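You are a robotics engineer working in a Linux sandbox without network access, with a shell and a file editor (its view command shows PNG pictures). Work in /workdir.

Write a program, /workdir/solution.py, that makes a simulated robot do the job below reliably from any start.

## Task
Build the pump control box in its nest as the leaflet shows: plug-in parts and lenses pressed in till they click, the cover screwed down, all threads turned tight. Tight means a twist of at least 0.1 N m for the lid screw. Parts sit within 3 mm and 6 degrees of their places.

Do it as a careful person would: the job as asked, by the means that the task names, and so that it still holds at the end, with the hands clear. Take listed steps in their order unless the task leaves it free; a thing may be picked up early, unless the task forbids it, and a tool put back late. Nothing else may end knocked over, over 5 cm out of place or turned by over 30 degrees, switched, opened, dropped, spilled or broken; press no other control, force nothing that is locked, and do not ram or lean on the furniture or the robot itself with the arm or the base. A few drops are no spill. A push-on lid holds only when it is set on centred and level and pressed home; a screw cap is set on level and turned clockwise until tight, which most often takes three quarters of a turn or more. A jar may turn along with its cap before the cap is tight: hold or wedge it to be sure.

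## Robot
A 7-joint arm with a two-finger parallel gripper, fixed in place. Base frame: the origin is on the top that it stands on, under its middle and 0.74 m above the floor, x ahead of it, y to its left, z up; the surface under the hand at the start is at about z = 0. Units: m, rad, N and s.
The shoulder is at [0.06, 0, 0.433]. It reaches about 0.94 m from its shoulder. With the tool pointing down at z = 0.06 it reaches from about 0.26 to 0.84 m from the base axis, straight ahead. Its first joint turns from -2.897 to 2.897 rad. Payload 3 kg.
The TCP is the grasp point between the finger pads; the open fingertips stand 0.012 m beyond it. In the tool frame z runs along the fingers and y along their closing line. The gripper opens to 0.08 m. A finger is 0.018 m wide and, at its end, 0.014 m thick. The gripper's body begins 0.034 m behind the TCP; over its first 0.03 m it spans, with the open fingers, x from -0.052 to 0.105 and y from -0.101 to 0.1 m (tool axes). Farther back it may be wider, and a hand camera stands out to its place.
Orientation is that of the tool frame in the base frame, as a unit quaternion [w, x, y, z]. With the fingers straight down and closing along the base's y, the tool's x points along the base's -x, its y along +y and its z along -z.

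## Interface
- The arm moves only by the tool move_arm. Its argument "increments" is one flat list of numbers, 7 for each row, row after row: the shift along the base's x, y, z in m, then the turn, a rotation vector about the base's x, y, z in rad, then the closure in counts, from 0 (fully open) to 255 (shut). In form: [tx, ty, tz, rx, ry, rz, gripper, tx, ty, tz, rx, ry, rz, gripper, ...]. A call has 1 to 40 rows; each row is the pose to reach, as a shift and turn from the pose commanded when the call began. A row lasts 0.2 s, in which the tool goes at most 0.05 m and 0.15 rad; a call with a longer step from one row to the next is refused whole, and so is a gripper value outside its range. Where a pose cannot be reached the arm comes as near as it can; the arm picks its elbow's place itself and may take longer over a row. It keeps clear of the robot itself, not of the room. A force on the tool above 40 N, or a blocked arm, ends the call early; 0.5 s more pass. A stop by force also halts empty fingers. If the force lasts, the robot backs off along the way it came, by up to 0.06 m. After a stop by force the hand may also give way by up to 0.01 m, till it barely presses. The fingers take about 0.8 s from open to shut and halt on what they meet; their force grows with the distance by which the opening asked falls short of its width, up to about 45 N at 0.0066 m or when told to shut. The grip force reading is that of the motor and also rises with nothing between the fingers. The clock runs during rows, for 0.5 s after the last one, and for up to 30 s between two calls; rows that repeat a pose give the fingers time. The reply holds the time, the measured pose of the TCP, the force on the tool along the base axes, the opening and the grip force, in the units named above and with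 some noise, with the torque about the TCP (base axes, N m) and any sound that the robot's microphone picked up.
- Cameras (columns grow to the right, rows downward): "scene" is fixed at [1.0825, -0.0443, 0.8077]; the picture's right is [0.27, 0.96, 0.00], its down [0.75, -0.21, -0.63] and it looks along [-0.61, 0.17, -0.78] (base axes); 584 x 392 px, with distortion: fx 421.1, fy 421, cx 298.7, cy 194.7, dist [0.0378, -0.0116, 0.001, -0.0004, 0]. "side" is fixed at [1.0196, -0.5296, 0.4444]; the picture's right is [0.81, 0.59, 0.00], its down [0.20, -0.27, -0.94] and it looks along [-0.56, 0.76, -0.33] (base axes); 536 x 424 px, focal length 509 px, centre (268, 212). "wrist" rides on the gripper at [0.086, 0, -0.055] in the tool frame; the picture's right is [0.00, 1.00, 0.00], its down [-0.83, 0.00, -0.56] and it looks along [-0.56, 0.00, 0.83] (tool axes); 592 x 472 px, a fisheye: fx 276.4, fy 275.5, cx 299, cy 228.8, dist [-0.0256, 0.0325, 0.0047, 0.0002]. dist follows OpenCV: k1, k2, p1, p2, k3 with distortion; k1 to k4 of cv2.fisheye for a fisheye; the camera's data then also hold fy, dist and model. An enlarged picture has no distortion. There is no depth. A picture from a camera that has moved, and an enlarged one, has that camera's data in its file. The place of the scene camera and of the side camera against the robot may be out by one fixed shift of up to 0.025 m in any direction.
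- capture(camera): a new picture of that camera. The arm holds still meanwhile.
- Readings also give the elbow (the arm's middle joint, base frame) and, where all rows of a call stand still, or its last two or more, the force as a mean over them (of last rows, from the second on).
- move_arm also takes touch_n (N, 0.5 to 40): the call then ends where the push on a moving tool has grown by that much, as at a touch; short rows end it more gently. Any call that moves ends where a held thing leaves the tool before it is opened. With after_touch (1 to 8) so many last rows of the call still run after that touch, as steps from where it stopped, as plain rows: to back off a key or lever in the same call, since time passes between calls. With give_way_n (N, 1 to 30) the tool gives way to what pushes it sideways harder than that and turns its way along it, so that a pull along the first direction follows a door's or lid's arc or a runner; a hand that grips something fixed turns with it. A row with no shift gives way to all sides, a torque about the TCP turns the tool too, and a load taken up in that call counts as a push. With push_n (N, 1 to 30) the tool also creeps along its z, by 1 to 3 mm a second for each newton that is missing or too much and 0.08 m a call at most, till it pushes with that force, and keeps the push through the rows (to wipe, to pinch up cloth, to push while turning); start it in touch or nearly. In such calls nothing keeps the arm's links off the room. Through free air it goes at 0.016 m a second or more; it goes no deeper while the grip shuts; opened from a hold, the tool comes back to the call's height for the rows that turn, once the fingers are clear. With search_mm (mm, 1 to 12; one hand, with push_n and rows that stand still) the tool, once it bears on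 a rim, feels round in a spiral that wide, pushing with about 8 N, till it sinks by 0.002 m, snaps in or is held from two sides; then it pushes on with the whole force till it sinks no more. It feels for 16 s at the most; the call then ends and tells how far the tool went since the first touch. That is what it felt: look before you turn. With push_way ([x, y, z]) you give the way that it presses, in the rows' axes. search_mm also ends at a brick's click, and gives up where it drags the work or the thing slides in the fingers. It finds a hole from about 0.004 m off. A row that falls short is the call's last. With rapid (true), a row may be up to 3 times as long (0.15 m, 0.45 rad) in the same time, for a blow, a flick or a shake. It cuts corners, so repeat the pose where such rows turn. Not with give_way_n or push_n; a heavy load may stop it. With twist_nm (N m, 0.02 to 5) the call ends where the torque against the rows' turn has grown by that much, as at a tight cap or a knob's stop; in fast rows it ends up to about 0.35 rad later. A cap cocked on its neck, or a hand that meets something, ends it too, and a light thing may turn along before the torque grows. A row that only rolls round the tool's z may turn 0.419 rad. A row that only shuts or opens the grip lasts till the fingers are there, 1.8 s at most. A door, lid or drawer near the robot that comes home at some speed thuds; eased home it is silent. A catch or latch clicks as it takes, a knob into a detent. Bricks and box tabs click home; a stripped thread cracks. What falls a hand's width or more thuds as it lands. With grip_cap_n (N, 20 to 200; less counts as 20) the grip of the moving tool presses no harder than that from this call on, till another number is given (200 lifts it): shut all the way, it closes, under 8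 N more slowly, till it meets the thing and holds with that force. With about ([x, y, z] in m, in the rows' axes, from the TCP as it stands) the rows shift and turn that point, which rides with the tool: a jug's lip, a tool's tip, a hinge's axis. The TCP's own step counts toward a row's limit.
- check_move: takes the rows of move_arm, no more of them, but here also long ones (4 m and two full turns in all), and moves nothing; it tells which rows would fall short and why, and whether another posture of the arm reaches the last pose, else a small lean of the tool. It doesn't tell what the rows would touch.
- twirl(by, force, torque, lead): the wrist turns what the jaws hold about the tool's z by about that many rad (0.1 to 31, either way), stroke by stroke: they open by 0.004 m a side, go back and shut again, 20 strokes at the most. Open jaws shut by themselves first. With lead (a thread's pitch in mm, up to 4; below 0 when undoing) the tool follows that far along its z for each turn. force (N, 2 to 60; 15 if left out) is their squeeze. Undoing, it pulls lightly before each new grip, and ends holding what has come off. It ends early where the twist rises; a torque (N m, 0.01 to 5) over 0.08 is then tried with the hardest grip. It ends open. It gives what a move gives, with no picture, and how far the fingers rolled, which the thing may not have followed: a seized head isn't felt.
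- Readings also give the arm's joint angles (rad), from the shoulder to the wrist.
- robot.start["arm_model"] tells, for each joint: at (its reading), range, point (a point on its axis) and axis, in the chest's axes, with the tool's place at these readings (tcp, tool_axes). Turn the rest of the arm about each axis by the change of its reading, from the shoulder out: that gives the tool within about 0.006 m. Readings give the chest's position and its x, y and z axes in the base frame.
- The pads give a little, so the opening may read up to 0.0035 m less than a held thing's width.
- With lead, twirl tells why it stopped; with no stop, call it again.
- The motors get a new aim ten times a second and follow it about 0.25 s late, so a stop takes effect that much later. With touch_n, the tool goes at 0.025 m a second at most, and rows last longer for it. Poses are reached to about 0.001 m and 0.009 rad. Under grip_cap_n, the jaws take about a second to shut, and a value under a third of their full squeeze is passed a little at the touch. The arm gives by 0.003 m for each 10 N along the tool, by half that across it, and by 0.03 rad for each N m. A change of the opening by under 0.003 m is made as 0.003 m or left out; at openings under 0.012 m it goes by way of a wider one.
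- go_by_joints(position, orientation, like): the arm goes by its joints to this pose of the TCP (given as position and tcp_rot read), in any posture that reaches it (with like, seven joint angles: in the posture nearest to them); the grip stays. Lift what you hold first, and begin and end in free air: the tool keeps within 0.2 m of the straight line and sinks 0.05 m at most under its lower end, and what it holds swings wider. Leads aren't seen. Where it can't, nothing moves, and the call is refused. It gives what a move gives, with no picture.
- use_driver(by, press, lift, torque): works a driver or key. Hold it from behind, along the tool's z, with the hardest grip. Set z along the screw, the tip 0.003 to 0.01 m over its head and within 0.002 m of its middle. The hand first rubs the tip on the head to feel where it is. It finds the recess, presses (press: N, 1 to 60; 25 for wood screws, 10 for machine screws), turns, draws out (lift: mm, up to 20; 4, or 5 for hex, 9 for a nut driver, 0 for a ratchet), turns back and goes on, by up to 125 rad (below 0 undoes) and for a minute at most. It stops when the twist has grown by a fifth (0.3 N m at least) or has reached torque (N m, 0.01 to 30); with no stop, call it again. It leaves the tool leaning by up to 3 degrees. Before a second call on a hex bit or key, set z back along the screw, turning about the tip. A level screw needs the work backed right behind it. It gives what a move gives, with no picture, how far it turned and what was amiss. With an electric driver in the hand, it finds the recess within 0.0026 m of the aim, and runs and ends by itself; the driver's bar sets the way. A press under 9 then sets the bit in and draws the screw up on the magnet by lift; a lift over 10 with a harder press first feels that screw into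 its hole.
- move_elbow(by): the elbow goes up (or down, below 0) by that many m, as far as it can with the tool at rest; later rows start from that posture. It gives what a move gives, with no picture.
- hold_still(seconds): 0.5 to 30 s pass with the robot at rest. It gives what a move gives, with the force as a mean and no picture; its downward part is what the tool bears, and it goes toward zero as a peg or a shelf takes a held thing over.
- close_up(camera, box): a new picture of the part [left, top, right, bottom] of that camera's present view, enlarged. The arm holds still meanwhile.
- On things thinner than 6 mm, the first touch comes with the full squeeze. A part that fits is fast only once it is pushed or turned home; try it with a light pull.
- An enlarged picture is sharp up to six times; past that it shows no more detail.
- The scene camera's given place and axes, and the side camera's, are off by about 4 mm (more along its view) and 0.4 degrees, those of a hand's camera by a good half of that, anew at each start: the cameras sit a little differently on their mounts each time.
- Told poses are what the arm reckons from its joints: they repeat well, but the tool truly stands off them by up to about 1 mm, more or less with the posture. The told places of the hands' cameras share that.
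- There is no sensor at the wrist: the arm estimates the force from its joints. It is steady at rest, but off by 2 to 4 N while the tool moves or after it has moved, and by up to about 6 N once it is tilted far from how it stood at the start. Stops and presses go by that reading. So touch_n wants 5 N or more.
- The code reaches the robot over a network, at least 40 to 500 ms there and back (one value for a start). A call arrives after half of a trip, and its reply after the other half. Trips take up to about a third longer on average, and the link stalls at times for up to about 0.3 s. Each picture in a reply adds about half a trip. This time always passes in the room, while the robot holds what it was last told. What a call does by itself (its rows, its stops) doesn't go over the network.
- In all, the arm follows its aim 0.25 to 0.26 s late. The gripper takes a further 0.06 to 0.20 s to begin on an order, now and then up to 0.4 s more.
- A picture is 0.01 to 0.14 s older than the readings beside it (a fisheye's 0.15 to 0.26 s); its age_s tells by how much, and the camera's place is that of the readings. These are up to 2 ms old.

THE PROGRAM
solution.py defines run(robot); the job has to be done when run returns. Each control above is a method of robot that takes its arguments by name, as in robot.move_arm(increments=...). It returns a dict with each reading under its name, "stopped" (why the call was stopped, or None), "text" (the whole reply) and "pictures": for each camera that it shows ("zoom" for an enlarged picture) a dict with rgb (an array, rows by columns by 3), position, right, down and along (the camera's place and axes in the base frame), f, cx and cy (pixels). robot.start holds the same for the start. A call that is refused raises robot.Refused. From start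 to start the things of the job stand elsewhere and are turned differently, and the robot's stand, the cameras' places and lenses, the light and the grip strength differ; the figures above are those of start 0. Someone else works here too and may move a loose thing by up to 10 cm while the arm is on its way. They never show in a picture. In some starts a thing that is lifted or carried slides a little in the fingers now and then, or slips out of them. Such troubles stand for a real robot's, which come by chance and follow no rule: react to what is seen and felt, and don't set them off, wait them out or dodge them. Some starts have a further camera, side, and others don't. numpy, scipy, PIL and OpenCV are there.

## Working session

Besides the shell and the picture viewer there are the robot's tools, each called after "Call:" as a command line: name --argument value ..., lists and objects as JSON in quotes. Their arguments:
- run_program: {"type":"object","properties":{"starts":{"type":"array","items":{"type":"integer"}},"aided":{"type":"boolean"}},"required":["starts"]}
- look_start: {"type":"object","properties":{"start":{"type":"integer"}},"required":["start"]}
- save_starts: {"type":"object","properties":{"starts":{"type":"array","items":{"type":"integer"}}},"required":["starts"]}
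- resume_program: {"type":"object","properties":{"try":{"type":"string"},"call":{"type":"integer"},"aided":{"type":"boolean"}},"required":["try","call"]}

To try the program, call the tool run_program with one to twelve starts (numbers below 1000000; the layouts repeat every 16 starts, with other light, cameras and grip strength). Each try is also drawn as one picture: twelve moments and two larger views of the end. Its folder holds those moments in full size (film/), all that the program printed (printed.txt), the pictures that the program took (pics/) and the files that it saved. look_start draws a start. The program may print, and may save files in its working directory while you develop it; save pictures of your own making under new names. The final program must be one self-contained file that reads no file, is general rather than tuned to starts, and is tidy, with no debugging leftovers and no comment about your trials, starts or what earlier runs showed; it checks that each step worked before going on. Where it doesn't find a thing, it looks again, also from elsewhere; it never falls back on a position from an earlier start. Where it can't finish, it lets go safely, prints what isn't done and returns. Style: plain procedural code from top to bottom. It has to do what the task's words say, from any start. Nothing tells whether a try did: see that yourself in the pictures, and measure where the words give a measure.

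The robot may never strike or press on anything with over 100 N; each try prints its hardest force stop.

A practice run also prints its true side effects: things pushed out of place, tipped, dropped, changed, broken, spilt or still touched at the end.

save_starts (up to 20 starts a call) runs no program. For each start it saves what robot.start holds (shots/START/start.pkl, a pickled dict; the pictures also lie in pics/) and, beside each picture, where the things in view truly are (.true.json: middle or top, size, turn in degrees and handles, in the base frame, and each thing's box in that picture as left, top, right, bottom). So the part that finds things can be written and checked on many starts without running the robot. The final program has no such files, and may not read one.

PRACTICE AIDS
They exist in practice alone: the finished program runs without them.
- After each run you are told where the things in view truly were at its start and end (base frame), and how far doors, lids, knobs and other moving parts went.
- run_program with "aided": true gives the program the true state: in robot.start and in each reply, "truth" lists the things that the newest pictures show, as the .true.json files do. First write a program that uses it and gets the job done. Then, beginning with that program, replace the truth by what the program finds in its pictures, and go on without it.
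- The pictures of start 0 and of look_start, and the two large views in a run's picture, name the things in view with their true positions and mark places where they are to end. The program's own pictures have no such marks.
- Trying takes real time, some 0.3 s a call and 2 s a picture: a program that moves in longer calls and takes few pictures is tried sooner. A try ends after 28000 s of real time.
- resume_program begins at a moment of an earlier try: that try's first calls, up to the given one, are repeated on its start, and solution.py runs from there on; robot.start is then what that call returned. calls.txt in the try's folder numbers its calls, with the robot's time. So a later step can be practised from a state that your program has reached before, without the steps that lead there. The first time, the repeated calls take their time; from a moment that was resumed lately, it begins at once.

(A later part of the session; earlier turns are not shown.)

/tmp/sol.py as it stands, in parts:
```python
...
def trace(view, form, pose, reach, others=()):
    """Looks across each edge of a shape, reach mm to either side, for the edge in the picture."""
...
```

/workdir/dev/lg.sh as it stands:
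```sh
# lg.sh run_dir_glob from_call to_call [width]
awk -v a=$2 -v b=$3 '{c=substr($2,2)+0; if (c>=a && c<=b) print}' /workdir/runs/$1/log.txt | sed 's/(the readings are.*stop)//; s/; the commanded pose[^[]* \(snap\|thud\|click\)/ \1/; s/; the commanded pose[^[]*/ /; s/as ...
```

```bash
cd /workdir; sh dev/lg.sh 043_start57 55 112 220; echo; sh dev/lg.sh 043_start73 55 112 220
```

```text
c57 fit calibrate base v7 0.83/0.96 [-0.1 0.2 -0.1 0. 0. -0. ]
c57 fit calibrate base v7 0.62/0.96 [ 0. -0.2 -0.1 0. 0. -0. ]
c57 calibrate 7 base [450.6 265.3 -0.1 -0.2] eye [-1.4 -1.6 -2.7] [0.05, 0.19, 0.14] mounts [ 85.1 -0.5 -55.2 85.8 0.5 -55. 86.3 -0.1 -55.1] 
c57 JOB B
c57 ==== cover real 172
c57 grip none 
c62 press 8 [-11.5 277.6 70.4] F [ 0. -2.9 9.1] 
c63 >> row 15: LIMIT at 71 N [-11.1 319.9 70.4] gap 0.0 [ 0.8 -1.3 2. ]
c63 PRINT cover: the hand has met something hard
c68 scan v67 cover[-10 306 0 8] (0.8s)
c77 fit flat_on cover v67 0.71/1.00 [ 0. 0.1 1.4 -0. 0. -0. ]
c77 fit flat_on cover v67 0.59/1.00 [ 0.2 0.1 0. 0. -0. 0. ]
c77 make_out cover [67, 70, 73, 76] at [-11. 271. 0.] [-10.2 306.2 29. ] P0 tilt 0 0.59/1.00 true [[-11.0, 305.0, 29.0]] (7s)
c77 grip none 
c81 press 8 [-10.1 306.4 70.4] F [-0.1 -3.2 7.3] 
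c82 >> row 12: LIMIT at 81 N [-10.3 337. 70.3] gap 0.0 [ 0.2 -0.3 1.1]
c82 PRINT cover: the hand has met something hard
c87 scan v86 cover[-10 331 0 8] (0.7s)
c97 fit flat_on cover v86 0.78/1.00 [-0. -0. 0.1 -0. 0. 0. ]
c97 fit flat_on cover v86 0.65/1.00 [ 0.4 -0.2 0. -0. 0. 0. ]
c97 make_out cover [86, 90, 93, 96] at [-10. 306. 0.] [ -9.1 331.6 29. ] P0 tilt 0 0.64/1.00 true [[-10.0, 331.0, 29.0]] (7s)
c97 grip cover at [ -9.1 331.6 0. 7.6] yaw -172 pitch -0 side -0 w 37 d 13 open 49 P0>0 
c100 grip cover at [ -9.1 331.6 0. 7.6] yaw -172 pitch -0 side -0 w 37 d 13 open 49 P0>0 
c103 >> row 1: LIMIT at 40 N [ -9.1 331.5 57.1] gap 36.6 [-1.8 -0.4 -0.4]
c104 >> row 6: the held thing left the tool [ -9.5 331.3 112.2] gap 0.0 [-0.6 -1.1 -0.8]
c104 PRINT cover: row 6: the held thing left the tool 
c109 scan v108 cover[-13 350 0 7] (0.8s)

c57 fit calibrate base v7 0.83/0.95 [-0.2 -0. 0. 0. 0. 0. ]
c57 fit calibrate base v7 0.61/0.95 [0.2 0. 0. 0. 0. 0. ]
c57 calibrate 7 base [449.6 264.6 -0. -0.2] eye [-0.6 1.2 -0.9] [0.06, -0.08, -0.1] mounts [ 85.4 0.9 -55.5 86. -0.3 -55.2 85. -0.2 -54.8] 
c57 JOB B
c57 ==== cover real 180
c57 grip none 
c62 press 8 [-11.3 276.9 70.2] F [ 2.3 -1.6 8. ] 
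c63 >> row 2: LIMIT at 94 N [-11.4 278.4 70.3] gap 0.0 [ 0.3 -0.6 -0.7]
c63 PRINT cover: the hand has met something hard
c68 scan v67 cover[-11 268 0 7] (0.8s)
c78 fit flat_on cover v67 0.77/0.87 [ 0. -0.1 0.3 -0. -0. 0. ]
c78 fit flat_on cover v67 0.69/0.87 [ 0.1 -0.2 -0. -0. -0. 0. ]
c78 make_out cover [67, 70, 74, 77] at [-11. 270. 0.] [-11.2 268. 29. ] P0 tilt 0 0.69/0.87 true [[-11.0, 268.0, 29.0]] (8s)
c78 grip none 
c81 >> row 3: the arm was blocked (arm near the robot's body) [-11.5 274.1 71.6] gap 0.0 [ 0.3 0.4 -1.3]
c81 press 8 [-11.5 274.1 71.6] F [ 0.3 0.4 -1.3] 
c83 drag_free [-11.2 313. 0. 7.3] (1.5s)
c86 scan v85 cover[-12 307 0 7] (0.8s)
c96 fit flat_on cover v85 0.79/1.00 [ 0. 0. 0.4 -0. 0. -0. ]
c96 fit flat_on cover v85 0.68/1.00 [ 0.1 -0.1 -0. 0. -0. 0. ]
c96 make_out cover [85, 89, 92, 95] at [-11. 313. 0.] [-11.9 306.8 29. ] P0 tilt 0 0.68/1.00 true [[-12.0, 307.0, 29.0]] (8s)
c96 grip none 
c100 press 8 [-12.5 306.8 70.2] F [ 1. -1.3 8.2] 
c101 >> row 11: LIMIT at 46 N [-12.3 334.9 70.1] gap 0.0 [ 1.2 -0.9 0.9]
c101 PRINT cover: the hand has met something hard
c106 scan v105 cover[-12 333 0 7] (0.8s)
```

```bash
cd /workdir; cat dev/hooks.py; cat dev/dropsS.py; awk '{c=substr($2,2)+0; if (c>=58 && c<=68) print}' runs/043_start73/trace.txt | cut -c1-260
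```

```text
# ================================================================ development hooks
import pickle, time, sys, traceback, os
np.set_printoptions(precision=1, suppress=True, linewidth=200)
DEV = SimpleNamespace(n=0, t=0, calls=0, fits=[], t0=time.time())
def P(*a):
    with open('log.txt', 'a') as f: f.write(' '.join(map(str, ('%4.0f c%d' % (DEV.t, DEV.calls), *a))) + '\n')
def xyy(T): return np.array([*T[:3, 3], np.degrees(heading(T[:3, 0]))])
def six(T): return np.r_[T[:3, 3], np.degrees(rotvec(T[:3, :3]))]
_note = note
def note(r):
    DEV.t = r.get('t', DEV.t); DEV.calls += 1
    _note(r)
    if r.get('truth') and r.get('pictures'): DEV.truth = r['truth']
    with open('trace.txt', 'a') as f:
        who = [x.name for x in traceback.extract_stack()[-6:-1] if x.name not in ('g', 'send', '<module>')][-2:]
        lean = wrist_roll(cell.tool) if hasattr(cell, 'shoulder') else (0, np.zeros(3))
        f.write('c%d %.1f %s %s roll %.2f lean %s gap %.1f F %s q %s %s\n' % (DEV.calls, DEV.t, '/'.join(who), cell.tool[:3, 3], lean[0], np.degrees(lean[1][:2]), cell.gap, cell.force,
                np.round(r.get('joint angles', []), 2).tolist(), ' '.join(l for l in str(r.get('text')).split('\n') if 'short' in l or 'reach' in l)[:300]))
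    if 'fingers rolled' in r: P('   twirl', r['fingers rolled'], r.get('strokes'), cell.tool[:3, 3], cell.force)
    if r.get('stopped') or r.get('heard'): P('   >>', str(r.get('stopped'))[:150], r.get('heard') or '', cell.tool[:3, 3], 'gap %.1f' % cell.gap, cell.force)
    return r
def state():
    ix = lambda t: None if t is None else t.number
    return dict(things=[{k: v for k, v in vars(t).items() if k != 'form'} for t in getattr(cell, 'things', [])], held=ix(cell.held),
                **{k: getattr(cell, k, None) for k in ('shoulder', 'eye', 'grey', 'grip', 'width', 'opening', 'aim', 'mount', 'tool', 'gap')})
_view_of = view_of
def view_of(p):
    v = _view_of(p); DEV.n += 1; v.n = DEV.calls - 1
    cv2.imwrite('v%03d.png' % v.n, v.rgb[:, :, ::-1])
    pickle.dump(({k: x for k, x in vars(v).items() if k not in ('soft', 'tints', 'rgb')}, state()), open('v%03d.pkl' % v.n, 'wb'))
    return v
def wrapf(name, show):
    f = globals()[name]
    def g(*a, **k):
        t = time.process_time(); r = f(*a, **k); s = show(r, *a, **k)
        if s is not None: P(name, s, '(%.1fs)' % (time.process_time() - t) if time.process_time() - t > 1.5 else '')
        return r
    globals()[name] = g
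_fit = fit
def fit(views, form, pose, *a, **k):
    r = _fit(views, form, pose, *a, **k)
    who = sys._getframe(1); who = who.f_back if who.f_code.co_name == '<genexpr>' else who
    DEV.fits.append(r.support); DEV.best = max(DEV.fits[-3:])
    if who.f_code.co_name not in ('match', 'recheck', 'measure', 'see_in_seat', 'match_in_space', 'make_out', '<listcomp>'):
        P('   fit', who.f_code.co_name, [n for n in SHAPES if SHAPES[n] is form][0], 'v%d' % views[0].n, '%.2f/%.2f' % (r.support, r.shown), six(inv(pose) @ r.pose))
    return r
_scan = scan
def scan(v):
    t = time.process_time(); old = {x.number: (x.sure, x.pose) for x in cell.things}; _scan(v); o = []
    for x in cell.things:
        s, p = old[x.number]
        if s and not x.sure: o.append('LOST ' + x.kind)
        elif x.sure and (not s or norm((p - x.pose)[:3, 3]) > 3): o.append(('MOVED ' if s else '') + x.kind + str(xyy(x.pose).round().astype(int)) + ('' if posture(x.pose) == 0 or x.kind == 'leaflet' else ' P%d' % posture(x.pose)))
    if o or time.process_time() - t > 3: P('scan v%d' % v.n, '; '.join(o), '(%.1fs)' % (time.process_time() - t))
wrapf('calibrate', lambda r, v: f'{len(v)} base {xyy(cell.base.pose)} eye {cell.eye[:3, 3]} {np.degrees(rotvec(cell.eye[:3, :3])).round(2).tolist()} mounts {np.array([(inv(w.tool) @ w.told)[:3, 3] for w in v[:3]]).ravel()}')
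wrapf('choose_grip', lambda r, t, h, s: 'none' if r[0] is None else f'{t.kind} at {xyy(t.pose)} yaw {np.degrees(heading(-r[0].tool[:3, 0])):.0f} pitch {np.degrees(np.arcsin(r[0].tool[2, 0])):.0f} side {np.degrees(np.arcsin(r[0].tool[2, 1])):.0f} w {r[0].width:.0f} d {r[0].depth:.0f} open {r[0].opening:.0f} askew {r[0].rough} final {bool(r[1].host)} short {r[1].short} P{posture(t.pose)}>{posture(r[1].place)}')
wrapf('press', lambda r, f, **k: f'{f} {cell.tool[:3, 3]} F {cell.force}' if f > 4 else None)
_bear = bear
def bear(f, *a):
    n = DEV.calls; _bear(f, *a)
    if f > 6: P('bear', f, DEV.calls - n, cell.tool[:3, 3], 'F', cell.force)
wrapf('feel_in', lambda r, t, w: f'{r} proud {standing_proud(w):.1f}')
wrapf('take', lambda r, *a: f'gap {cell.gap:.1f}')
wrapf('press_with_fingertips', lambda r, *a: '%.1f' % r)
wrapf('see_in_seat', lambda r, t, s: f'v{DEV.calls - 1} {DEV.best:.2f} {six(inv(s) @ t.pose)}')
def truth_of(t):
    names = {'grommet': 'cable grommet', 'board': 'control board', 'cover': 'control box cover', 'fuse': 'fuse carrier', 'relay': 'motor relay', 'module': 'program module', 'capacitor': 'plug-in capacitor', 'green lens': 'green lamp lens', 'red lens': 'red lamp lens', 'screw': 'lid screw'}
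    return [np.round(1000 * np.array(x.get('centre', x.get('top'))), 1).tolist() for x in DEV.truth if x['name'] == names.get(t.kind, t.kind)]
DEV.truth = []
_make_out = make_out
def make_out(vs, t, p):
    pickle.dump((state(), [v.n for v in vs], t.number, p, truth_of(t)), open('m%03d.pkl' % (DEV.calls - 1), 'wb'))
    t0 = time.process_time(); _make_out(vs, t, p)
    s = _fit(vs, t.form, t.pose, (0.01,) * 6, (0.6,), screens(vs[0], t)) if t.sure else None
    P('make_out', t.kind, [v.n for v in vs], 'at', p.round(), *((middle_of(t), 'P%d tilt %.0f' % (posture(t.pose), np.degrees(norm(toppling(t, t.pose)))), '%.2f/%.2f' % (s.support, s.shown)) if t.sure else ('NONE',)), 'true', truth_of(t), '(%.0fs)' % (time.process_time() - t0))
wrapf('drag_free', lambda r, t: f'{xyy(t.pose)}')
_check_grip = check_grip
def check_grip(v, t):
    g = cell.grip; DEV.fits = []; _check_grip(v, t); P('check_grip v%d kept %.2f slid %.2f' % (v.n, DEV.fits[0], max(DEV.fits[1:])), (cell.grip - g)[:3, 3], np.degrees(rotvec(cell.grip[:3, :3] @ g[:3, :3].T)))
_build_in = build_in
def build_in(kind, host, seat):
    pickle.dump(state(), open('s%03d.pkl' % (DEV.calls - 1), 'wb')); P('====', kind, 'real %.0f' % (time.time() - DEV.t0)); _build_in(kind, host, seat)
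_run = run
def run(robot):
    try: _run(robot)
    except Exception: traceback.print_exc(file=sys.stdout)
    P('END real %.0f' % (time.time() - DEV.t0))
    sys.stdout.write('real %.0f ' % (time.time() - DEV.t0) + ' | '.join(DEV.said)[-500:] + '\n')
DEV.said = []
def print(*a):
    DEV.said.append('c%d ' % DEV.calls + ' '.join(map(str, a))[:70]); P('PRINT', *a)
wrapf('untangle', lambda r: f'{np.round(cell.joints, 2).tolist()}')

# ---- practice: let things fall on purpose, to exercise the recovery
import zlib
DROP = SimpleNamespace(done=set(), rng=None, job=None, p=0.35, pB=1.0)
_set_in = set_in
def set_in(thing, way):
    rng = DROP.rng
    if thing.number not in DROP.done:
        DROP.done.add(thing.number)
        if rng.random() < (DROP.p if DROP.job == 'A' else float(is_small(thing))):
            goal = end_pose(way, cell.grip, HOVER); mode = rng.choice(['lift', 'travel', 'seat'], p=[0.25, 0.6, 0.15])
            if mode != 'lift':
                t = 1.0 if mode == 'seat' else rng.uniform(0.3, 0.97)
                path = glide(cell.aim, goal, 5); T = path[min(int(t * len(path)), len(path) - 1)]
                T = shifted(T, [*rng.normal(0, 2, 2), 0])
                while min(hand_room(T, cell.gap + 10), load_room(thing, T @ cell.grip)) < 15 and T[2, 3] < 250: T = shifted(T, 10 * Z)
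                try: travel(T)
                except Setback: pass
            way_on = unit((goal - cell.aim)[:3, 3] * [1, 1, 0]) * 22 if mode == 'travel' else Z * (10 if mode == 'lift' else 0)
            P('DROP', thing.kind, mode, apply(cell.tool @ cell.grip, thing.form.middle).round())
            cell.opening = min(cell.width + 12, 80)
            send([shifted(cell.aim, k * way_on) for k in (1, 2)])
            steady(); set_fingers(0)
            if mode != 'seat': raise Setback('dropped')
    return _set_in(thing, way)
_build_in2 = build_in
def build_in(kind, host, seats):
    if not seats: return
    try: _build_in2(kind, host, seats)
    except Impasse as e:
        P('PRINT GAVE UP', kind, e); DEV.said.append('GAVE UP ' + kind)
        if kind in ('board', 'cover'): raise
        with contextlib.suppress(Setback): recover()
        for t in things(kind):
            if t.number in DROP.done and not t.done: t.done = True
        seats.pop(0)
_survey2 = survey
def survey():
    _survey2()
    DROP.rng = np.random.default_rng(zlib.crc32(cell.lens.rgb.tobytes()))
    c = things('cover')[0].pose[:3, 3]
    DROP.job = 'B' if DROP.rng.random() < DROP.pB or (c[0] < 50 and c[1] < 290) else 'A'
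    P('JOB', DROP.job)
    for kind, host, seats in DROP.steps:
        if (kind in ('cover', 'screw')) != (DROP.job == 'B'): seats.clear()
_steps2 = leaflet_steps
def leaflet_steps():
    DROP.steps = _steps2(); return DROP.steps

_find2 = find
def find(thing):
    global examine
    ex, n = examine, [0]
    def limited(t, p):
        n[0] += 1
        if n[0] > 7 or time.time() - DEV.t0 > 2500: raise Impasse('not found')
        ex(t, p)
    examine = limited
    try: _find2(thing)
    finally: examine = ex
c76 159.0 travel/move [-39.3 357.1 239.7] roll 3.19 lean [-0.3  0. ] gap 4.0 F [ 0.8  0.1 -0.6] q [2.44, -0.15, -0.65, 2.81, -0.21, 0.46, -3.04] 
c77 160.2 enlarge/steady [-39.3 357.1 239.8] roll 3.19 lean [-0.3  0. ] gap 4.0 F [ 0.6  0.1 -0.8] q [2.44, -0.15, -0.65, 2.81, -0.21, 0.46, -3.04] 
c78 160.2 examine/enlarge [-39.3 357.1 239.8] roll 3.19 lean [-0.3  0. ] gap 4.0 F [ 0.6  0.1 -0.8] q [] 
c114 260.9 travel/move [-47.5 328.2 240.4] roll 0.72 lean [-0.1 -0.1] gap 4.0 F [ 1.1  2.2 -2.4] q [1.94, -0.2, -0.06, 2.9, -0.03, 0.45, -0.7] 
c115 262.1 enlarge/steady [-47.5 328.2 240.4] roll 0.71 lean [-0.1 -0.1] gap 4.0 F [ 1.1  2.2 -2.4] q [1.94, -0.2, -0.06, 2.9, -0.03, 0.45, -0.7] 
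c116 262.1 examine/enlarge [-47.5 328.2 240.4] roll 0.71 lean [-0.1 -0.1] gap 4.0 F [ 1.1  2.2 -2.4] q [] 
c167 358.4 recover/set_fingers [410.  269.5 141.4] roll 2.15 lean [ 0.1 -0. ] gap 4.0 F [-0.5  0.7 -1.1] q [0.89, 0.35, -0.18, 2.56, 0.26, 0.24, -2.35] 
c168 359.9 build_in/recover [409.8 269.4 181.3] roll 2.15 lean [ 0.1 -0. ] gap 4.0 F [-0.2 -1.7 -1.4] q [0.94, 0.23, -0.25, 2.58, 0.17, 0.34, -2.27] 
c169 361.7 travel/move [405.7 272.5 170.2] roll 1.99 lean [0.1 0.1] gap 4.0 F [-0.5  0.4 -1.8] q [1.0, 0.26, -0.28, 2.58, 0.25, 0.31, -2.17] 
c170 362.9 enlarge/steady [405.7 272.5 170.2] roll 1.99 lean [0.1 0.1] gap 4.0 F [-0.5  0.3 -1.9] q [1.0, 0.26, -0.28, 2.58, 0.25, 0.31, -2.17] 
c171 362.9 examine/enlarge [405.7 272.5 170.2] roll 1.99 lean [0.1 0.1] gap 4.0 F [-0.5  0.3 -1.9] q [] 
c172 367.6 travel/move [406.5 266.1 170.3] roll 3.20 lean [-0.   0.1] gap 4.0 F [1.  0.2 0.5] q [0.74, 0.25, -0.07, 2.6, 0.06, 0.3, -3.25] 
c218 458.9 wind/move [536.2 263.7  88.5] roll -1.60 lean [ 0. -0.] gap 19.4 F [ 2.1  0.2 -2.9] q [1.17, 0.8, -0.58, 2.1, 0.92, 0.52, 0.98] 
c219 460.8 wind/roll [536.3 263.5  88.6] roll 0.71 lean [0.3 0. ] gap 19.4 F [-0.3  0.  -0.2] q [0.74, 0.67, -0.19, 2.16, 0.36, 0.34, -0.97] 
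c220 462.9 wind/roll [535.7 264.   89. ] roll 3.00 lean [-0.1 -0. ] gap 19.4 F [-0.4  0.4 -2.9] q [0.28, 0.66, 0.19, 2.16, -0.35, 0.35, -2.75] 
c221 464.0 wind/move [535.7 264.2  87.3] roll 3.00 lean [-0.1 -0. ] gap 19.4 F [-0.1  1.9 -2.8] q [0.28, 0.67, 0.18, 2.16, -0.35, 0.34, -2.75] 
c222 465.1 wind/set_fingers [535.6 264.4  87.3] roll 3.00 lean [-0.1 -0. ] gap 9.5 F [ 0.1  2.2 -3.1] q [0.28, 0.67, 0.18, 2.16, -0.35, 0.34, -2.75] 
c223 467.1 wind/roll [536.  264.3  87.1] roll 0.69 lean [ 0.2 -0.1] gap 9.5 F [ 2.7  4.8 -1.7] q [0.75, 0.67, -0.2, 2.15, 0.39, 0.34, -0.98] 
c270 558.1 settle/move [535.6 263.7 100. ] roll -0.77 lean [-0.4 -0.1] gap 0.0 F [ 0.2 -0.9  0. ] q [0.78, 0.64, -0.23, 2.17, 0.38, 0.37, 0.51] 
c271 560.6 press_with_fingertips/press [535.5 263.6  90.3] roll -0.77 lean [-0.3 -0.2] gap 0.0 F [-2.3 -2.1  5.4] q [0.77, 0.67, -0.22, 2.16, 0.39, 0.35, 0.5] 
c272 563.1 press_with_fingertips/press [535.6 263.6  90.3] roll -0.77 lean [-0.3 -0.2] gap 0.0 F [-2.3 -1.9  5.8] q [0.77, 0.67, -0.22, 2.16, 0.39, 0.35, 0.5] 
c273 564.2 bear/bear [535.7 263.6  90.3] roll -0.77 lean [-0.3 -0.2] gap 0.0 F [-2.1 -1.8  5.4] q [0.77, 0.67, -0.22, 2.16, 0.39, 0.35, 0.5] 
c274 565.3 bear/bear [535.7 263.6  90.4] roll -0.77 lean [-0.3 -0.2] gap 0.0 F [-1.1 -1.7  3.2] q [0.77, 0.67, -0.22, 2.16, 0.39, 0.35, 0.5] 
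c275 566.8 press_with_fingertips/move [535.6 263.8 129.6] roll -0.77 lean [-0.4 -0.1] gap 0.0 F [-0.1  0.3 -2. ] q [0.81, 0.57, -0.27, 2.2, 0.34, 0.42, 0.54] 
c325 659.6 wind/roll [535.5 263.6  89.1] roll 0.70 lean [ 0.1 -0.1] gap 19.0 F [ 0.   0.7 -0.1] q [0.83, 0.68, -0.26, 2.15, 0.48, 0.36, -1.04] 
c326 661.5 wind/roll [535.2 262.8  88.5] roll 3.00 lean [-0.1 -0. ] gap 19.0 F [ 0.3  1.2 -1.2] q [0.34, 0.66, 0.14, 2.17, -0.26, 0.33, -2.81] 
c327 662.7 wind/move [535.7 263.9  87.2] roll 3.00 lean [-0.1  0.1] gap 19.0 F [ 0.2  0.9 -0.1] q [0.34, 0.66, 0.14, 2.16, -0.26, 0.33, -2.81] 
c328 664.0 wind/set_fingers [535.7 264.2  87.4] roll 3.00 lean [-0.1 -0. ] gap 8.5 F [-0.7  1.4  0.6] q [0.34, 0.66, 0.14, 2.16, -0.26, 0.33, -2.81] 
c329 666.0 wind/roll [535.7 263.6  87.4] roll 0.70 lean [-0.1  0.1] gap 9.0 F [ 0.3 -1.3  1.2] q [0.82, 0.68, -0.26, 2.15, 0.47, 0.36, -1.03] 
c330 668.0 wind/roll [536.  263.9  87.6] roll -1.61 lean [ 0.1 -0.1] gap 9.0 F [1.7 3.2 0.7] q [1.22, 0.83, -0.64, 2.09, 0.99, 0.55, 0.95] 
c365 764.2 travel/move [528.3 275.6 142.2] roll 2.46 lean [ 3.1 19.9] gap 17.9 F [ 0.3  1.1 -0.3] q [0.24, 0.61, 0.25, 2.0, 0.08, 0.83, -2.59] 
c366 765.4 enlarge/steady [528.3 275.7 142.2] roll 2.46 lean [ 3.1 19.7] gap 17.9 F [ 0.   1.2 -0.3] q [0.24, 0.61, 0.25, 2.0, 0.08, 0.83, -2.59] 
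c367 765.4 view_for/enlarge [528.3 275.7 142.2] roll 2.46 lean [ 3.1 19.7] gap 17.9 F [ 0.   1.2 -0.3] q [] 
c401 858.0 take/move [561.2  77.8  62.5] roll 3.17 lean [-6.1 33.8] gap 9.5 F [-0.7  0.5 -0.5] q [-0.01, 0.87, 0.18, 1.78, -0.17, 1.12, -3.05] 
c402 863.0 travel/move [359.5 273.  141.7] roll 1.25 lean [-43.5 -19.3] gap 9.5 F [1.4 0.2 0.3] q [1.14, 0.47, -0.15, 2.35, -0.74, 1.0, -0.37] 
c403 864.1 enlarge/steady [359.6 273.  141.8] roll 1.25 lean [-43.5 -19.3] gap 9.5 F [1.5 0.1 0.3] q [1.14, 0.47, -0.15, 2.35, -0.74, 1.0, -0.37] 
c404 864.1 view_for/enlarge [359.6 273.  141.8] roll 1.25 lean [-43.5 -19.3] gap 9.5 F [1.5 0.1 0.3] q [] 
c405 866.4 settle/move [360.  273.3 108.8] roll 1.23 lean [-43.8 -18.5] gap 9.5 F [2.5 0.9 0.3] q [1.15, 0.57, -0.17, 2.3, -0.73, 0.95, -0.35] 
c406 867.5 settle/move [359.1 274.  111.3] roll 1.23 lean [-44.  -18.5] gap 9.5 F [1.7 0.2 0.2] q [1.16, 0.56, -0.17, 2.31, -0.73, 0.95, -0.35] 
c466 959.0 wind/set_fingers [363.4 264.5  87. ] roll 3.00 lean [ 0.1 -0.2] gap 8.8 F [0.7 0.7 0.5] q [0.53, 0.49, 0.07, 2.6, -0.58, 0.06, -2.55] 
c467 960.9 wind/roll [363.6 264.4  87.4] roll 0.69 lean [-0.1 -0.1] gap 9.1 F [ 2.1  0.  -0.5] q [0.86, 0.48, -0.05, 2.61, 0.44, 0.05, -1.02] 
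c468 962.8 wind/roll [363.2 264.9  87.3] roll -1.60 lean [ 0.2 -0.1] gap 9.0 F [2.4 3.6 0.3] q [1.33, 0.56, -0.39, 2.52, 1.14, 0.23, 0.74] 
c469 963.9 wind/set_fingers [362.7 263.6  87.4] roll -1.60 lean [ 0.2 -0.1] gap 19.0 F [0.5 1.4 1.2] q [1.32, 0.56, -0.39, 2.52, 1.14, 0.22, 0.74] 
c470 965.0 wind/move [362.7 263.9  89.2] roll -1.60 lean [ 0.2 -0.1] gap 19.0 F [0.9 1.1 0.6] q [1.33, 0.55, -0.4, 2.52, 1.13, 0.23, 0.74] 
c471 966.9 wind/roll [363.1 264.1  88.8] roll 0.71 lean [-0.  -0.3] gap 19.0 F [-0.4 -0.4 -0.2] q [0.87, 0.48, -0.06, 2.61, 0.45, 0.05, -1.05] 
```

```bash
cd /workdir; tr() { awk -v a=$2 -v b=$3 '{c=substr($1,2)+0; if (c>=a && c<=b) print}' runs/$1/trace.txt | cut -c1-${4:-230}; }; cat > dev/tr.sh <<'E'
awk -v a=$2 -v b=$3 '{c=substr($1,2)+0; if (c>=a && c<=b) print}' /workdir/runs/$1/trace.txt | cut -c1-${4:-210}
E
sh dev/tr.sh 043_start73 58 65; sh dev/tr.sh 043_start73 79 84;  sh dev/tr.sh 043_start73 97 102; echo; sh dev/tr.sh 043_start57 58 64;  sh dev/tr.sh 043_start57 78 83; echo;  sh dev/lg.sh 043_start61 58 110 200
```

```text
c58 127.4 travel/move [-11.1 276.9 109.5] roll -0.25 lean [ 0.2 -0.3] gap 0.0 F [ 1.   0.4 -0.7] q [1.82, 0.31, 0.04, 2.98, 0.11, -0.16, 0.17] 
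c59 128.5 travel/move [-11.2 277.1 110.6] roll -0.25 lean [-0.3  0. ] gap 0.0 F [ 2.1  0.8 -1.6] q [1.8, 0.3, 0.05, 2.98, 0.1, -0.14, 0.18] 
c60 131.9 drag_free/move [-11.5 277.3  76.5] roll -0.25 lean [-0.3  0. ] gap 0.0 F [ 0.3  1.2 -0.4] q [1.79, 0.48, 0.06, 2.92, 0.1, -0.26, 0.17] 
c61 134.4 drag_free/press [-11.3 276.9  70.2] roll -0.25 lean [-0.2  0. ] gap 0.0 F [ 0.7 -3.3  8.3] q [1.78, 0.51, 0.06, 2.92, 0.1, -0.28, 0.17] 
c62 136.9 drag_free/press [-11.3 276.9  70.2] roll -0.25 lean [ 0. -0.] gap 0.0 F [ 2.3 -1.6  8. ] q [1.79, 0.51, 0.06, 2.92, 0.1, -0.28, 0.17] 
c63 138.0 take/drag_free [-11.4 278.4  70.3] roll -0.25 lean [-0.2  0. ] gap 0.0 F [ 0.3 -0.6 -0.7] q [1.78, 0.51, 0.06, 2.91, 0.1, -0.27, 0.17] 
c64 139.1 recover/set_fingers [-11.7 277.2  70.3] roll -0.25 lean [-0.2  0. ] gap 4.0 F [1.6 0.7 0.4] q [1.78, 0.51, 0.06, 2.91, 0.1, -0.28, 0.17] 
c65 140.8 build_in/recover [-11.4 276.9 110.4] roll -0.25 lean [-0.2  0. ] gap 4.0 F [ 0.8 -0.1 -0.6] q [1.8, 0.3, 0.06, 2.98, 0.11, -0.14, 0.17] 
c79 173.9 travel/move [-11.  275.3 110.1] roll 2.89 lean [0.  0.2] gap 0.0 F [ 1.1  1.2 -1.6] q [1.97, 0.35, -0.37, 2.91, -0.95, -0.15, -2.15] 
c80 177.3 drag_free/move [-11.4 275.   76.3] roll 2.89 lean [0.  0.2] gap 0.0 F [-0.1  1.9 -1.4] q [2.13, 0.55, -0.47, 2.86, -0.86, -0.32, -2.16] 
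c81 178.5 drag_free/press [-11.5 274.1  71.6] roll 2.89 lean [-0.   0.2] gap 0.0 F [ 0.3  0.4 -1.3] q [2.14, 0.57, -0.47, 2.85, -0.85, -0.34, -2.16] 
c82 182.2 take/drag_free [-12.3 319.1  70.3] roll 2.92 lean [0.  0.2] gap 0.0 F [-1.  -0.8  9. ] q [1.88, 0.54, -0.28, 2.72, -0.95, -0.18, -2.13] 
c83 183.3 drag_free/rise_to [-11.1 319.4 106.4] roll 2.92 lean [0.  0.2] gap 0.0 F [ 0.1 -0.2 -1. ] q [1.62, 0.37, -0.04, 2.79, -0.95, -0.02, -2.18] 
c84 185.5 travel/move [ -8.7 332.8 240.2] roll 2.83 lean [ 0.1 -0.1] gap 0.0 F [ 1.7  0.1 -0.4] q [1.25, -0.25, 0.61, 2.91, 0.32, 0.46, -3.04] 
c97 224.5 travel/move [-11.5 306.9 109.8] roll 2.39 lean [ 0.1 -0.1] gap 0.0 F [ 0.6  0.3 -0.6] q [1.82, 0.33, 0.13, 2.87, 0.6, -0.08, -2.84] 
c98 227.8 drag_free/move [-12.1 307.1  75.9] roll 2.39 lean [ 0.1 -0.1] gap 0.0 F [ 0.2 -0.8 -0.5] q [1.71, 0.49, 0.21, 2.82, 0.55, -0.19, -2.83] 
c99 230.3 drag_free/press [-12.5 306.8  70.2] roll 2.39 lean [ 0.1 -0.1] gap 0.0 F [ 0.9 -1.2  8.4] q [1.7, 0.52, 0.22, 2.81, 0.54, -0.21, -2.83] 
c100 232.8 drag_free/press [-12.5 306.8  70.2] roll 2.39 lean [ 0.1 -0.1] gap 0.0 F [ 1.  -1.3  8.2] q [1.7, 0.52, 0.22, 2.81, 0.54, -0.21, -2.83] 
c101 235.6 take/drag_free [-12.3 334.9  70.1] roll 2.41 lean [ 0. -0.] gap 0.0 F [ 1.2 -0.9  0.9] q [1.76, 0.52, 0.14, 2.74, 0.53, -0.13, -2.84] 
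c102 236.7 recover/set_fingers [-12.2 334.9  70.1] roll 2.41 lean [ 0. -0.] gap 4.0 F [ 1.5 -1.4  0.6] q [1.76, 0.52, 0.14, 2.74, 0.53, -0.13, -2.84] 

c58 119.3 travel/move [-11.9 278.1 110.5] roll -0.25 lean [ 0. -0.] gap 0.0 F [ 1.1 -1.4  0.4] q [1.91, 0.32, -0.2, 2.96, -0.43, -0.15, 0.58] 
c59 120.2 travel/move [-11.6 277.7 109.2] roll -0.25 lean [ 0. -0.] gap 0.0 F [ 0.3 -1.3  1.7] q [1.91, 0.32, -0.2, 2.96, -0.43, -0.15, 0.58] 
c60 123.4 drag_free/move [-11.4 277.4  75.6] roll -0.25 lean [ 0. -0.] gap 0.0 F [0.6 0.9 1.5] q [1.95, 0.49, -0.22, 2.91, -0.39, -0.27, 0.57] 
c61 125.8 drag_free/press [-11.5 277.6  70.4] roll -0.25 lean [ 0. -0.] gap 0.0 F [ 0.  -3.   9.2] q [1.96, 0.52, -0.22, 2.9, -0.38, -0.29, 0.57] 
c62 128.2 drag_free/press [-11.5 277.6  70.4] roll -0.25 lean [ 0. -0.] gap 0.0 F [ 0.  -2.9  9.1] q [1.96, 0.52, -0.21, 2.9, -0.38, -0.29, 0.56] 
c63 131.9 take/drag_free [-11.1 319.9  70.4] roll -0.22 lean [-0.1  0.1] gap 0.0 F [ 0.8 -1.3  2. ] q [1.84, 0.51, -0.14, 2.79, -0.42, -0.17, 0.56] 
c64 132.7 recover/set_fingers [-11.6 319.4  70.3] roll -0.22 lean [-0.1  0.1] gap 3.9 F [-0.6  0.   2.9] q [1.84, 0.51, -0.14, 2.79, -0.42, -0.17, 0.56] 
c78 163.7 travel/move [-10.1 306.  110.3] roll 2.92 lean [0.1 0.1] gap 0.0 F [-0.6 -0.1  0. ] q [1.78, 0.33, 0.12, 2.9, 0.42, -0.09, -3.24] 
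c79 166.9 drag_free/move [-10.2 306.5  76.7] roll 2.92 lean [0.1 0.1] gap 0.0 F [0.  0.2 1.4] q [1.72, 0.48, 0.16, 2.84, 0.38, -0.2, -3.22] 
c80 169.3 drag_free/press [-10.1 306.4  70.4] roll 2.92 lean [0.1 0.1] gap 0.0 F [-0.1 -3.2  7.3] q [1.72, 0.51, 0.16, 2.83, 0.37, -0.21, -3.22] 
c81 171.7 drag_free/press [-10.1 306.4  70.4] roll 2.92 lean [0.1 0.1] gap 0.0 F [-0.1 -3.2  7.3] q [1.72, 0.51, 0.16, 2.83, 0.37, -0.21, -3.22] 
c82 174.5 take/drag_free [-10.3 337.   70.3] roll 2.94 lean [ 0. -0.] gap 0.0 F [ 0.2 -0.3  1.1] q [1.76, 0.51, 0.09, 2.76, 0.35, -0.13, -3.22] 
c83 175.5 recover/set_fingers [-10.4 336.9  70.3] roll 2.94 lean [ 0. -0.] gap 4.2 F [ 0.  -1.5  0.2] q [1.76, 0.51, 0.09, 2.76, 0.35, -0.13, -3.22] 

c61 press 8 [-40. 303.4 70.5] F [-0.9 -1.9 7.8] 
c62 >> row 9: LIMIT at 64 N [-40.2 324.3 71. ] gap 0.0 [-0.8 -0.3 2.4]
c62 PRINT cover: the hand has met something hard
c67 scan v66 cover[-41 318 0 27] (0.7s)
c77 fit flat_on cover v66 0.77/1.00 [-0.1 0.2 0.7 -0. 0. 0. ]
c77 fit flat_on cover v66 0.57/1.00 [ 0.2 -0.4 0. 0. -0. -0. ]
c77 make_out cover [66, 69, 73, 76] at [-40. 303. 0.] [-40.1 317.7 29. ] P0 tilt 0 0.57/1.00 true [[-40.0, 318.0, 29.0]] (7s)
c77 grip none 
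c81 press 8 [-40. 318.2 70.5] F [ 0.4 -2. 7.9] 
c82 >> row 9: LIMIT at 50 N [-41.1 339.5 70.5] gap 0.0 [-2.2 0.1 1.4]
c82 PRINT cover: the hand has met something hard
c94 scan v93 cover[-42 337 0 26] (0.8s)
c97 fit flat_on cover v86 0.76/1.00 [-0. 0.1 0.5 -0. 0. 0. ]
c97 fit flat_on cover v86 0.61/1.00 [ 0.3 0.1 0. 0. -0. -0. ]
c97 make_out cover [86, 89, 93, 96] at [-40. 318. 0.] [-41.2 336.9 29. ] P0 tilt 0 0.61/1.00 true [[-41.0, 336.0, 29.0]] (8s)
c97 grip cover at [-41.2 336.9 0. 26.5] yaw -153 pitch 0 side -0 w 37 d 13 open 49 P0>0 
c100 grip cover at [-41.2 336.9 0. 26.5] yaw -153 pitch 0 side -0 w 37 d 13 open 49 P0>0 
c104 take gap 36.5 
c108 check_grip v107 kept 0.62 slid 0.86 [-0.3 0.2 -1.1] [ 0. 0.6 -0. ]
c108 fit line_up base v107 0.00/0.00 [0. 0. 0. 0. 0. 0.]
```

```bash
cd /workdir; cat src/b_shapes.py | head -120; grep -n "drag_free\|LIMIT\|passed its limit" runs/04[02]_start*/log.txt | grep -v "row 1:" | cut -c1-200 | head -50
```

```text
# ---------------------------------------------------------------- shapes

def block(x, y, low, high, length, width, corner=0.0, edge=0.0, foot=None):
    """An upright block: its middle, its half sizes, the radius of its corners, of its upper and of its lower edges."""
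    return [x, y, (low + high) / 2, length / 2, width / 2, (high - low) / 2, max(corner, edge), edge,
            edge if foot is None else foot]


def drum(x, y, low, high, diameter, edge=0.0, foot=None):
    return block(x, y, low, high, diameter, diameter, diameter / 2, edge, foot)


def girdle(half_x, half_y, corner, spacing):
    """Points round a rounded rectangle, and the outward direction at each."""
    a, b = half_x - corner, half_y - corner
    ends = np.cumsum([0, 2 * b, np.pi / 2 * corner, 2 * a, np.pi / 2 * corner])
    count = max(4, int(ends[-1] / spacing))
    along = (np.arange(count) + 0.5) / count * ends[-1]
    turn = np.interp(along, ends, np.array([0, 0, 1, 1, 2]) * np.pi / 2)
    out = np.c_[np.cos(turn), np.sin(turn), 0 * turn]
    points = corner * out + np.c_[np.interp(along, ends, [a, a, a, -a, -a]),
                                  np.interp(along, ends, [-b, b, b, b, b]), 0 * turn]
    return np.r_[points, -points], np.r_[out, -out]


def edges_of(solid, owner, spacing):
    """Rows of: point on the core, normals of the two faces that meet there, direction, radius, owner."""
    middle, (hx, hy, hz, corner, edge, foot), rows = np.array(solid[:3]), solid[3:], []
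    for up, radius in ((-1, foot), (1, edge)):
        step = min(spacing, (hx + hy) / 3) * (1 - radius / max(hx, hy))
        ring = zip(*girdle(hx - radius, hy - radius, corner - radius, step))
        if hz == 0:
            return [[*(middle + p), *Z, *-Z, *np.cross(Z, out), 0, -1] for p, out in ring]
        rows += [[*(middle + p + up * (hz - radius) * Z), *(up * Z), *out, *np.cross(Z, out), radius, owner] for p, out in ring]
    heights = np.arange(foot - hz + min(spacing / 2, hz - edge), hz - edge, spacing)
    return rows + [[*(middle + [i * (hx - corner), j * (hy - corner), z]), *(i * X), *(j * Y), *Z, corner, owner]
                   for i in (-1, 1) for j in (-1, 1) for z in heights]


def skin_of(solids, spacing):
    """Points on the sides and the underside of solids."""
    points = []
    for solid in solids:
        ring = girdle(solid[3], solid[4], solid[6], spacing)[0]
        heights = np.linspace(-solid[5], solid[5], 2 + int(2 * solid[5] / spacing))
        points += [ring + solid[:3] + z * Z for z in heights] + [ring / 2 + solid[:3] - solid[5] * Z]
    return np.vstack(points)


def shape(solids, colour, marks=(), extras=(), signs=(), repeat=2 * np.pi, rolls=(), **handling):
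    """Solids and flat marks are matched in pictures, extras only take up room, signs are coloured spots.

    repeat is the turn after which it looks the same; rolls are the turns that lay it down;
    most_tilt bounds its tilt after a fall, and likeness is how well its outline must match then;
    patch is the least area of its colour, which may have gaps of some width.
    handling: the solid to take it by, how far the fingers may overlap that and how hard they
    may squeeze, the depth of its seat, how far the hand may lean there, the push that it takes, and whether it clicks.
    """
    solids = np.array(solids, float)
    low, high = (solids[:, :3] - solids[:, 3:6]).min(0), (solids[:, :3] + solids[:, 3:6]).max(0)
    radius, middle = norm(high - low) / 2, (low + high) / 2
    edges = [row for owner, solid in enumerate([*solids, *marks]) for row in edges_of(solid, owner, radius / 16)]
    skin = skin_of(solids, radius / 10)
    rests = [frame(-(R @ middle) * [1, 1, 0] - (skin @ R[2]).min() * Z, R)
             for R in map(rot, np.radians([(0, 0, 0), *rolls]))]
    return SimpleNamespace(solids=np.array([*solids, *extras], float), matched=len(solids), edges=np.array(edges),
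                           skin=skin, size=high - low, middle=middle, radius=radius, colour=colour,
                           signs=signs or [(colour, middle + 0.7 * (skin[::7] - middle))], repeat=repeat, rests=rests,
                           **{"patch": 0.15 * radius ** 2, "gaps": 0.3 * radius, "handle": 0, "clicks": False,
                              "squeeze": 200, "lean": 0.02, "push": 14, "most_tilt": 0.7 if radius > 50 else np.pi,
                              "likeness": 0.55, **handling})


def plug(length, width, height, colour):
    return shape([block(0, 0, 8, height, length, width, edge=1.0), block(0, 0, 0, 8, length - 3, width - 3)], colour,
                 repeat=np.pi, rolls=[(90, 0, 0), (0, 90, 0), (180, 0, 0)], overlaps=(14, 10, 7, 5), entry=9, lean=0.62,
                 push=32, clicks=True)


def lens(colour):
    return shape([drum(0, 0, 6, 20, 16.4, edge=6.2, foot=0), drum(0, 0, 0, 6, 11.1, foot=1.3)], colour,
                 repeat=0, rolls=[(90, 0, 0), (180, 0, 0)], overlaps=(12.2,), entry=6, push=32, clicks=True)


def streak(x0, x1, y, z):
    return np.linspace((x0, y, z), (x1, y, z), 9)


SHAPES = {
    "mains plug": plug(26, 12, 25, "orange"),
    "motor plug": plug(33, 12, 25, "green"),
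    "sensor plug": plug(19, 12, 25, "grey"),
    "fuse": plug(28, 10, 24, "red"),
    "module": plug(35, 8, 32, "yellow"),
    "relay": plug(29, 17, 36, "blue"),
    "capacitor": shape([drum(0, 0, 8, 43, 28, edge=1.0), drum(0, 0, 0, 8, 23)], "grey",
                       repeat=0, rolls=[(90, 0, 0), (180, 0, 0)], overlaps=(14, 10, 7), entry=9, push=32, clicks=True),
    "grommet": shape([block(0, 0, 0, 18, 20.5, 10.9), *(block(0, y, 0, 18, 26, 3.55) for y in (-3.73, 3.73))], "black",
                     repeat=np.pi, rolls=[(90, 0, 0), (0, 90, 0)], overlaps=(12, 8, 5), squeeze=20, entry=18, lean=0.36,
                     most_tilt=1.6),
    "green lens": lens("green"),
    "red lens": lens("red"),
    "screw": shape([drum(0, 0, 19.8, 24, 10.8, edge=2.6, foot=0.4), drum(0, 0, 0, 19.8, 5.5, foot=1.8)], "grey",
                   repeat=0, rolls=[(81.5, 0, 0), (180, 0, 0)], overlaps=(3.6,), entry=16, push=6, lean=1.1, likeness=0.45),
}

THREAD = 4      # how far a screw goes down on its thread

SOCKETS = [("relay", 46, 34), ("capacitor", -46, 32), ("module", 0, 36), ("fuse", -46, -4), ("fuse", 46, -4),
           ("sensor plug", 46, -40), ("motor plug", 0, -40), ("mains plug", -46, -40)]

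SHAPES["board"] = shape(
    [block(0, 0, 0, 2, 150, 114, corner=3), block(0, -4, 2, 28, 28, 20),
     *(block(x, y, 2, 11, *(SHAPES[kind].size[:2] + 2.6), corner=15.3 * (kind == "capacitor")) for kind, x, y in SOCKETS)],
    "green", marks=[drum(x, y, 2, 2, 6) for x in (-68, 68) for y in (-50, 50)],
    signs=[("green", np.r_[streak(-60, 60, 53, 2), streak(-60, 60, -53, 2), streak(-70, 70, 14, 2)]),
           ("yellow", np.r_[streak(-16, 16, 31.7, 10), streak(-16, 16, 40.3, 10)])],
    handle=1, overlaps=(14, 10), entry=8, lean=0.36)
runs/040_start60/log.txt:145: 702 c374 drag_free [ 32.1 340.4   0.   11.7] (3.0s)
runs/040_start61/log.txt:195:1295 c566 drag_free [-39.5 348.4   0.   25.9] (2.9s)
runs/040_start61/log.txt:202:1354 c593 drag_free [-15.9 355.6   0.   22.9] (2.8s)
runs/040_start67/log.txt:79:1120 c275    >> stopped in row 3: the force on the tool passed its limit at 75 N (the readings are from after the stop); the commanded pose is now the measured one  [299.4 
runs/040_start67/log.txt:179:2863 c599    >> stopped in row 3: the force on the tool passed its limit at 101 N (the readings are from after the stop); the commanded pose is now the measured one  [297.
runs/040_start67/log.txt:274:4520 c904    >> stopped in row 4: the force on the tool passed its limit at 50 N (the readings are from after the stop); the commanded pose is now the measured one  [289.8
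runs/040_start67/log.txt:329:5518 c1082    >> stopped in row 4: the force on the tool passed its limit at 48 N (the readings are from after the stop); the commanded pose is now the measured one  [290.
runs/040_start67/log.txt:384:6492 c1258    >> stopped in row 4: the force on the tool passed its limit at 49 N (the readings are from after the stop); the commanded pose is now the measured one  [288.
runs/040_start67/log.txt:440:7502 c1435    >> stopped in row 3: the force on the tool passed its limit at 47 N (the readings are from after the stop); the commanded pose is now the measured one  [289.
runs/040_start67/log.txt:494:8504 c1614    >> stopped in row 4: the force on the tool passed its limit at 50 N (the readings are from after the stop); the commanded pose is now the measured one  [288.
runs/040_start67/log.txt:547:9513 c1792    >> stopped in row 3: the force on the tool passed its limit at 48 N (the readings are from after the stop); the commanded pose is now the measured one  [290.
runs/040_start67/log.txt:601:10503 c1969    >> stopped in row 4: the force on the tool passed its limit at 50 N (the readings are from after the stop); the commanded pose is now the measured one  [290
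runs/040_start67/log.txt:654:11503 c2147    >> stopped in row 3: the force on the tool passed its limit at 47 N (the readings are from after the stop); the commanded pose is now the measured one  [289
runs/040_start67/log.txt:708:12524 c2324    >> stopped in row 4: the force on the tool passed its limit at 48 N (the readings are from after the stop); the commanded pose is now the measured one  [290
runs/040_start67/log.txt:763:13516 c2500    >> stopped in row 4: the force on the tool passed its limit at 48 N (the readings are from after the stop); the commanded pose is now the measured one  [290
runs/040_start67/log.txt:816:14499 c2677    >> stopped in row 4: the force on the tool passed its limit at 49 N (the readings are from after the stop); the commanded pose is now the measured one  [289
runs/040_start67/log.txt:870:15470 c2854    >> stopped in row 3: the force on the tool passed its limit at 50 N (the readings are from after the stop); the commanded pose is now the measured one  [289
runs/040_start67/log.txt:923:16445 c3030    >> stopped in row 4: the force on the tool passed its limit at 48 N (the readings are from after the stop); the commanded pose is now the measured one  [289
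runs/040_start67/log.txt:976:17446 c3207    >> stopped in row 4: the force on the tool passed its limit at 49 N (the readings are from after the stop); the commanded pose is now the measured one  [289
runs/040_start67/log.txt:1030:18422 c3384    >> stopped in row 4: the force on the tool passed its limit at 49 N (the readings are from after the stop); the commanded pose is now the measured one  [29
runs/040_start67/log.txt:1084:19412 c3561    >> stopped in row 3: the force on the tool passed its limit at 49 N (the readings are from after the stop); the commanded pose is now the measured one  [28
runs/042_start86/log.txt:192:1371 c547 drag_free [378.3 285.1  97.9 167.7] (3.3s)
runs/042_start86/log.txt:198:1445 c566 drag_free [391.1 312.1  75.5 -23. ] (3.1s)
runs/042_start89/log.txt:145: 893 c394    >> stopped in row 2: the force on the tool passed its limit at 68 N (the readings are from after the stop); the commanded pose is now the measured one  [-12.4
runs/042_start89/log.txt:151: 946 c414    >> stopped in row 2: the force on the tool passed its limit at 40 N (the readings are from after the stop); the commanded pose is now the measured one  [-11.5
runs/042_start89/log.txt:157:1006 c436    >> stopped in row 13: the force on the tool passed its limit at 48 N (the readings are from after the stop); the commanded pose is now the measured one  [-11.
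runs/042_start89/log.txt:165:1075 c463    >> stopped in row 4: the force on the tool passed its limit at 51 N (the readings are from after the stop); the commanded pose is now the measured one  [ -9.6
runs/042_start92/log.txt:163: 873 c435 drag_free [ 30.9 340.7   0.   12. ] (2.8s)
runs/042_start93/log.txt:176: 967 c471 drag_free [-39.6 349.2   0.   25.8] (2.7s)
```

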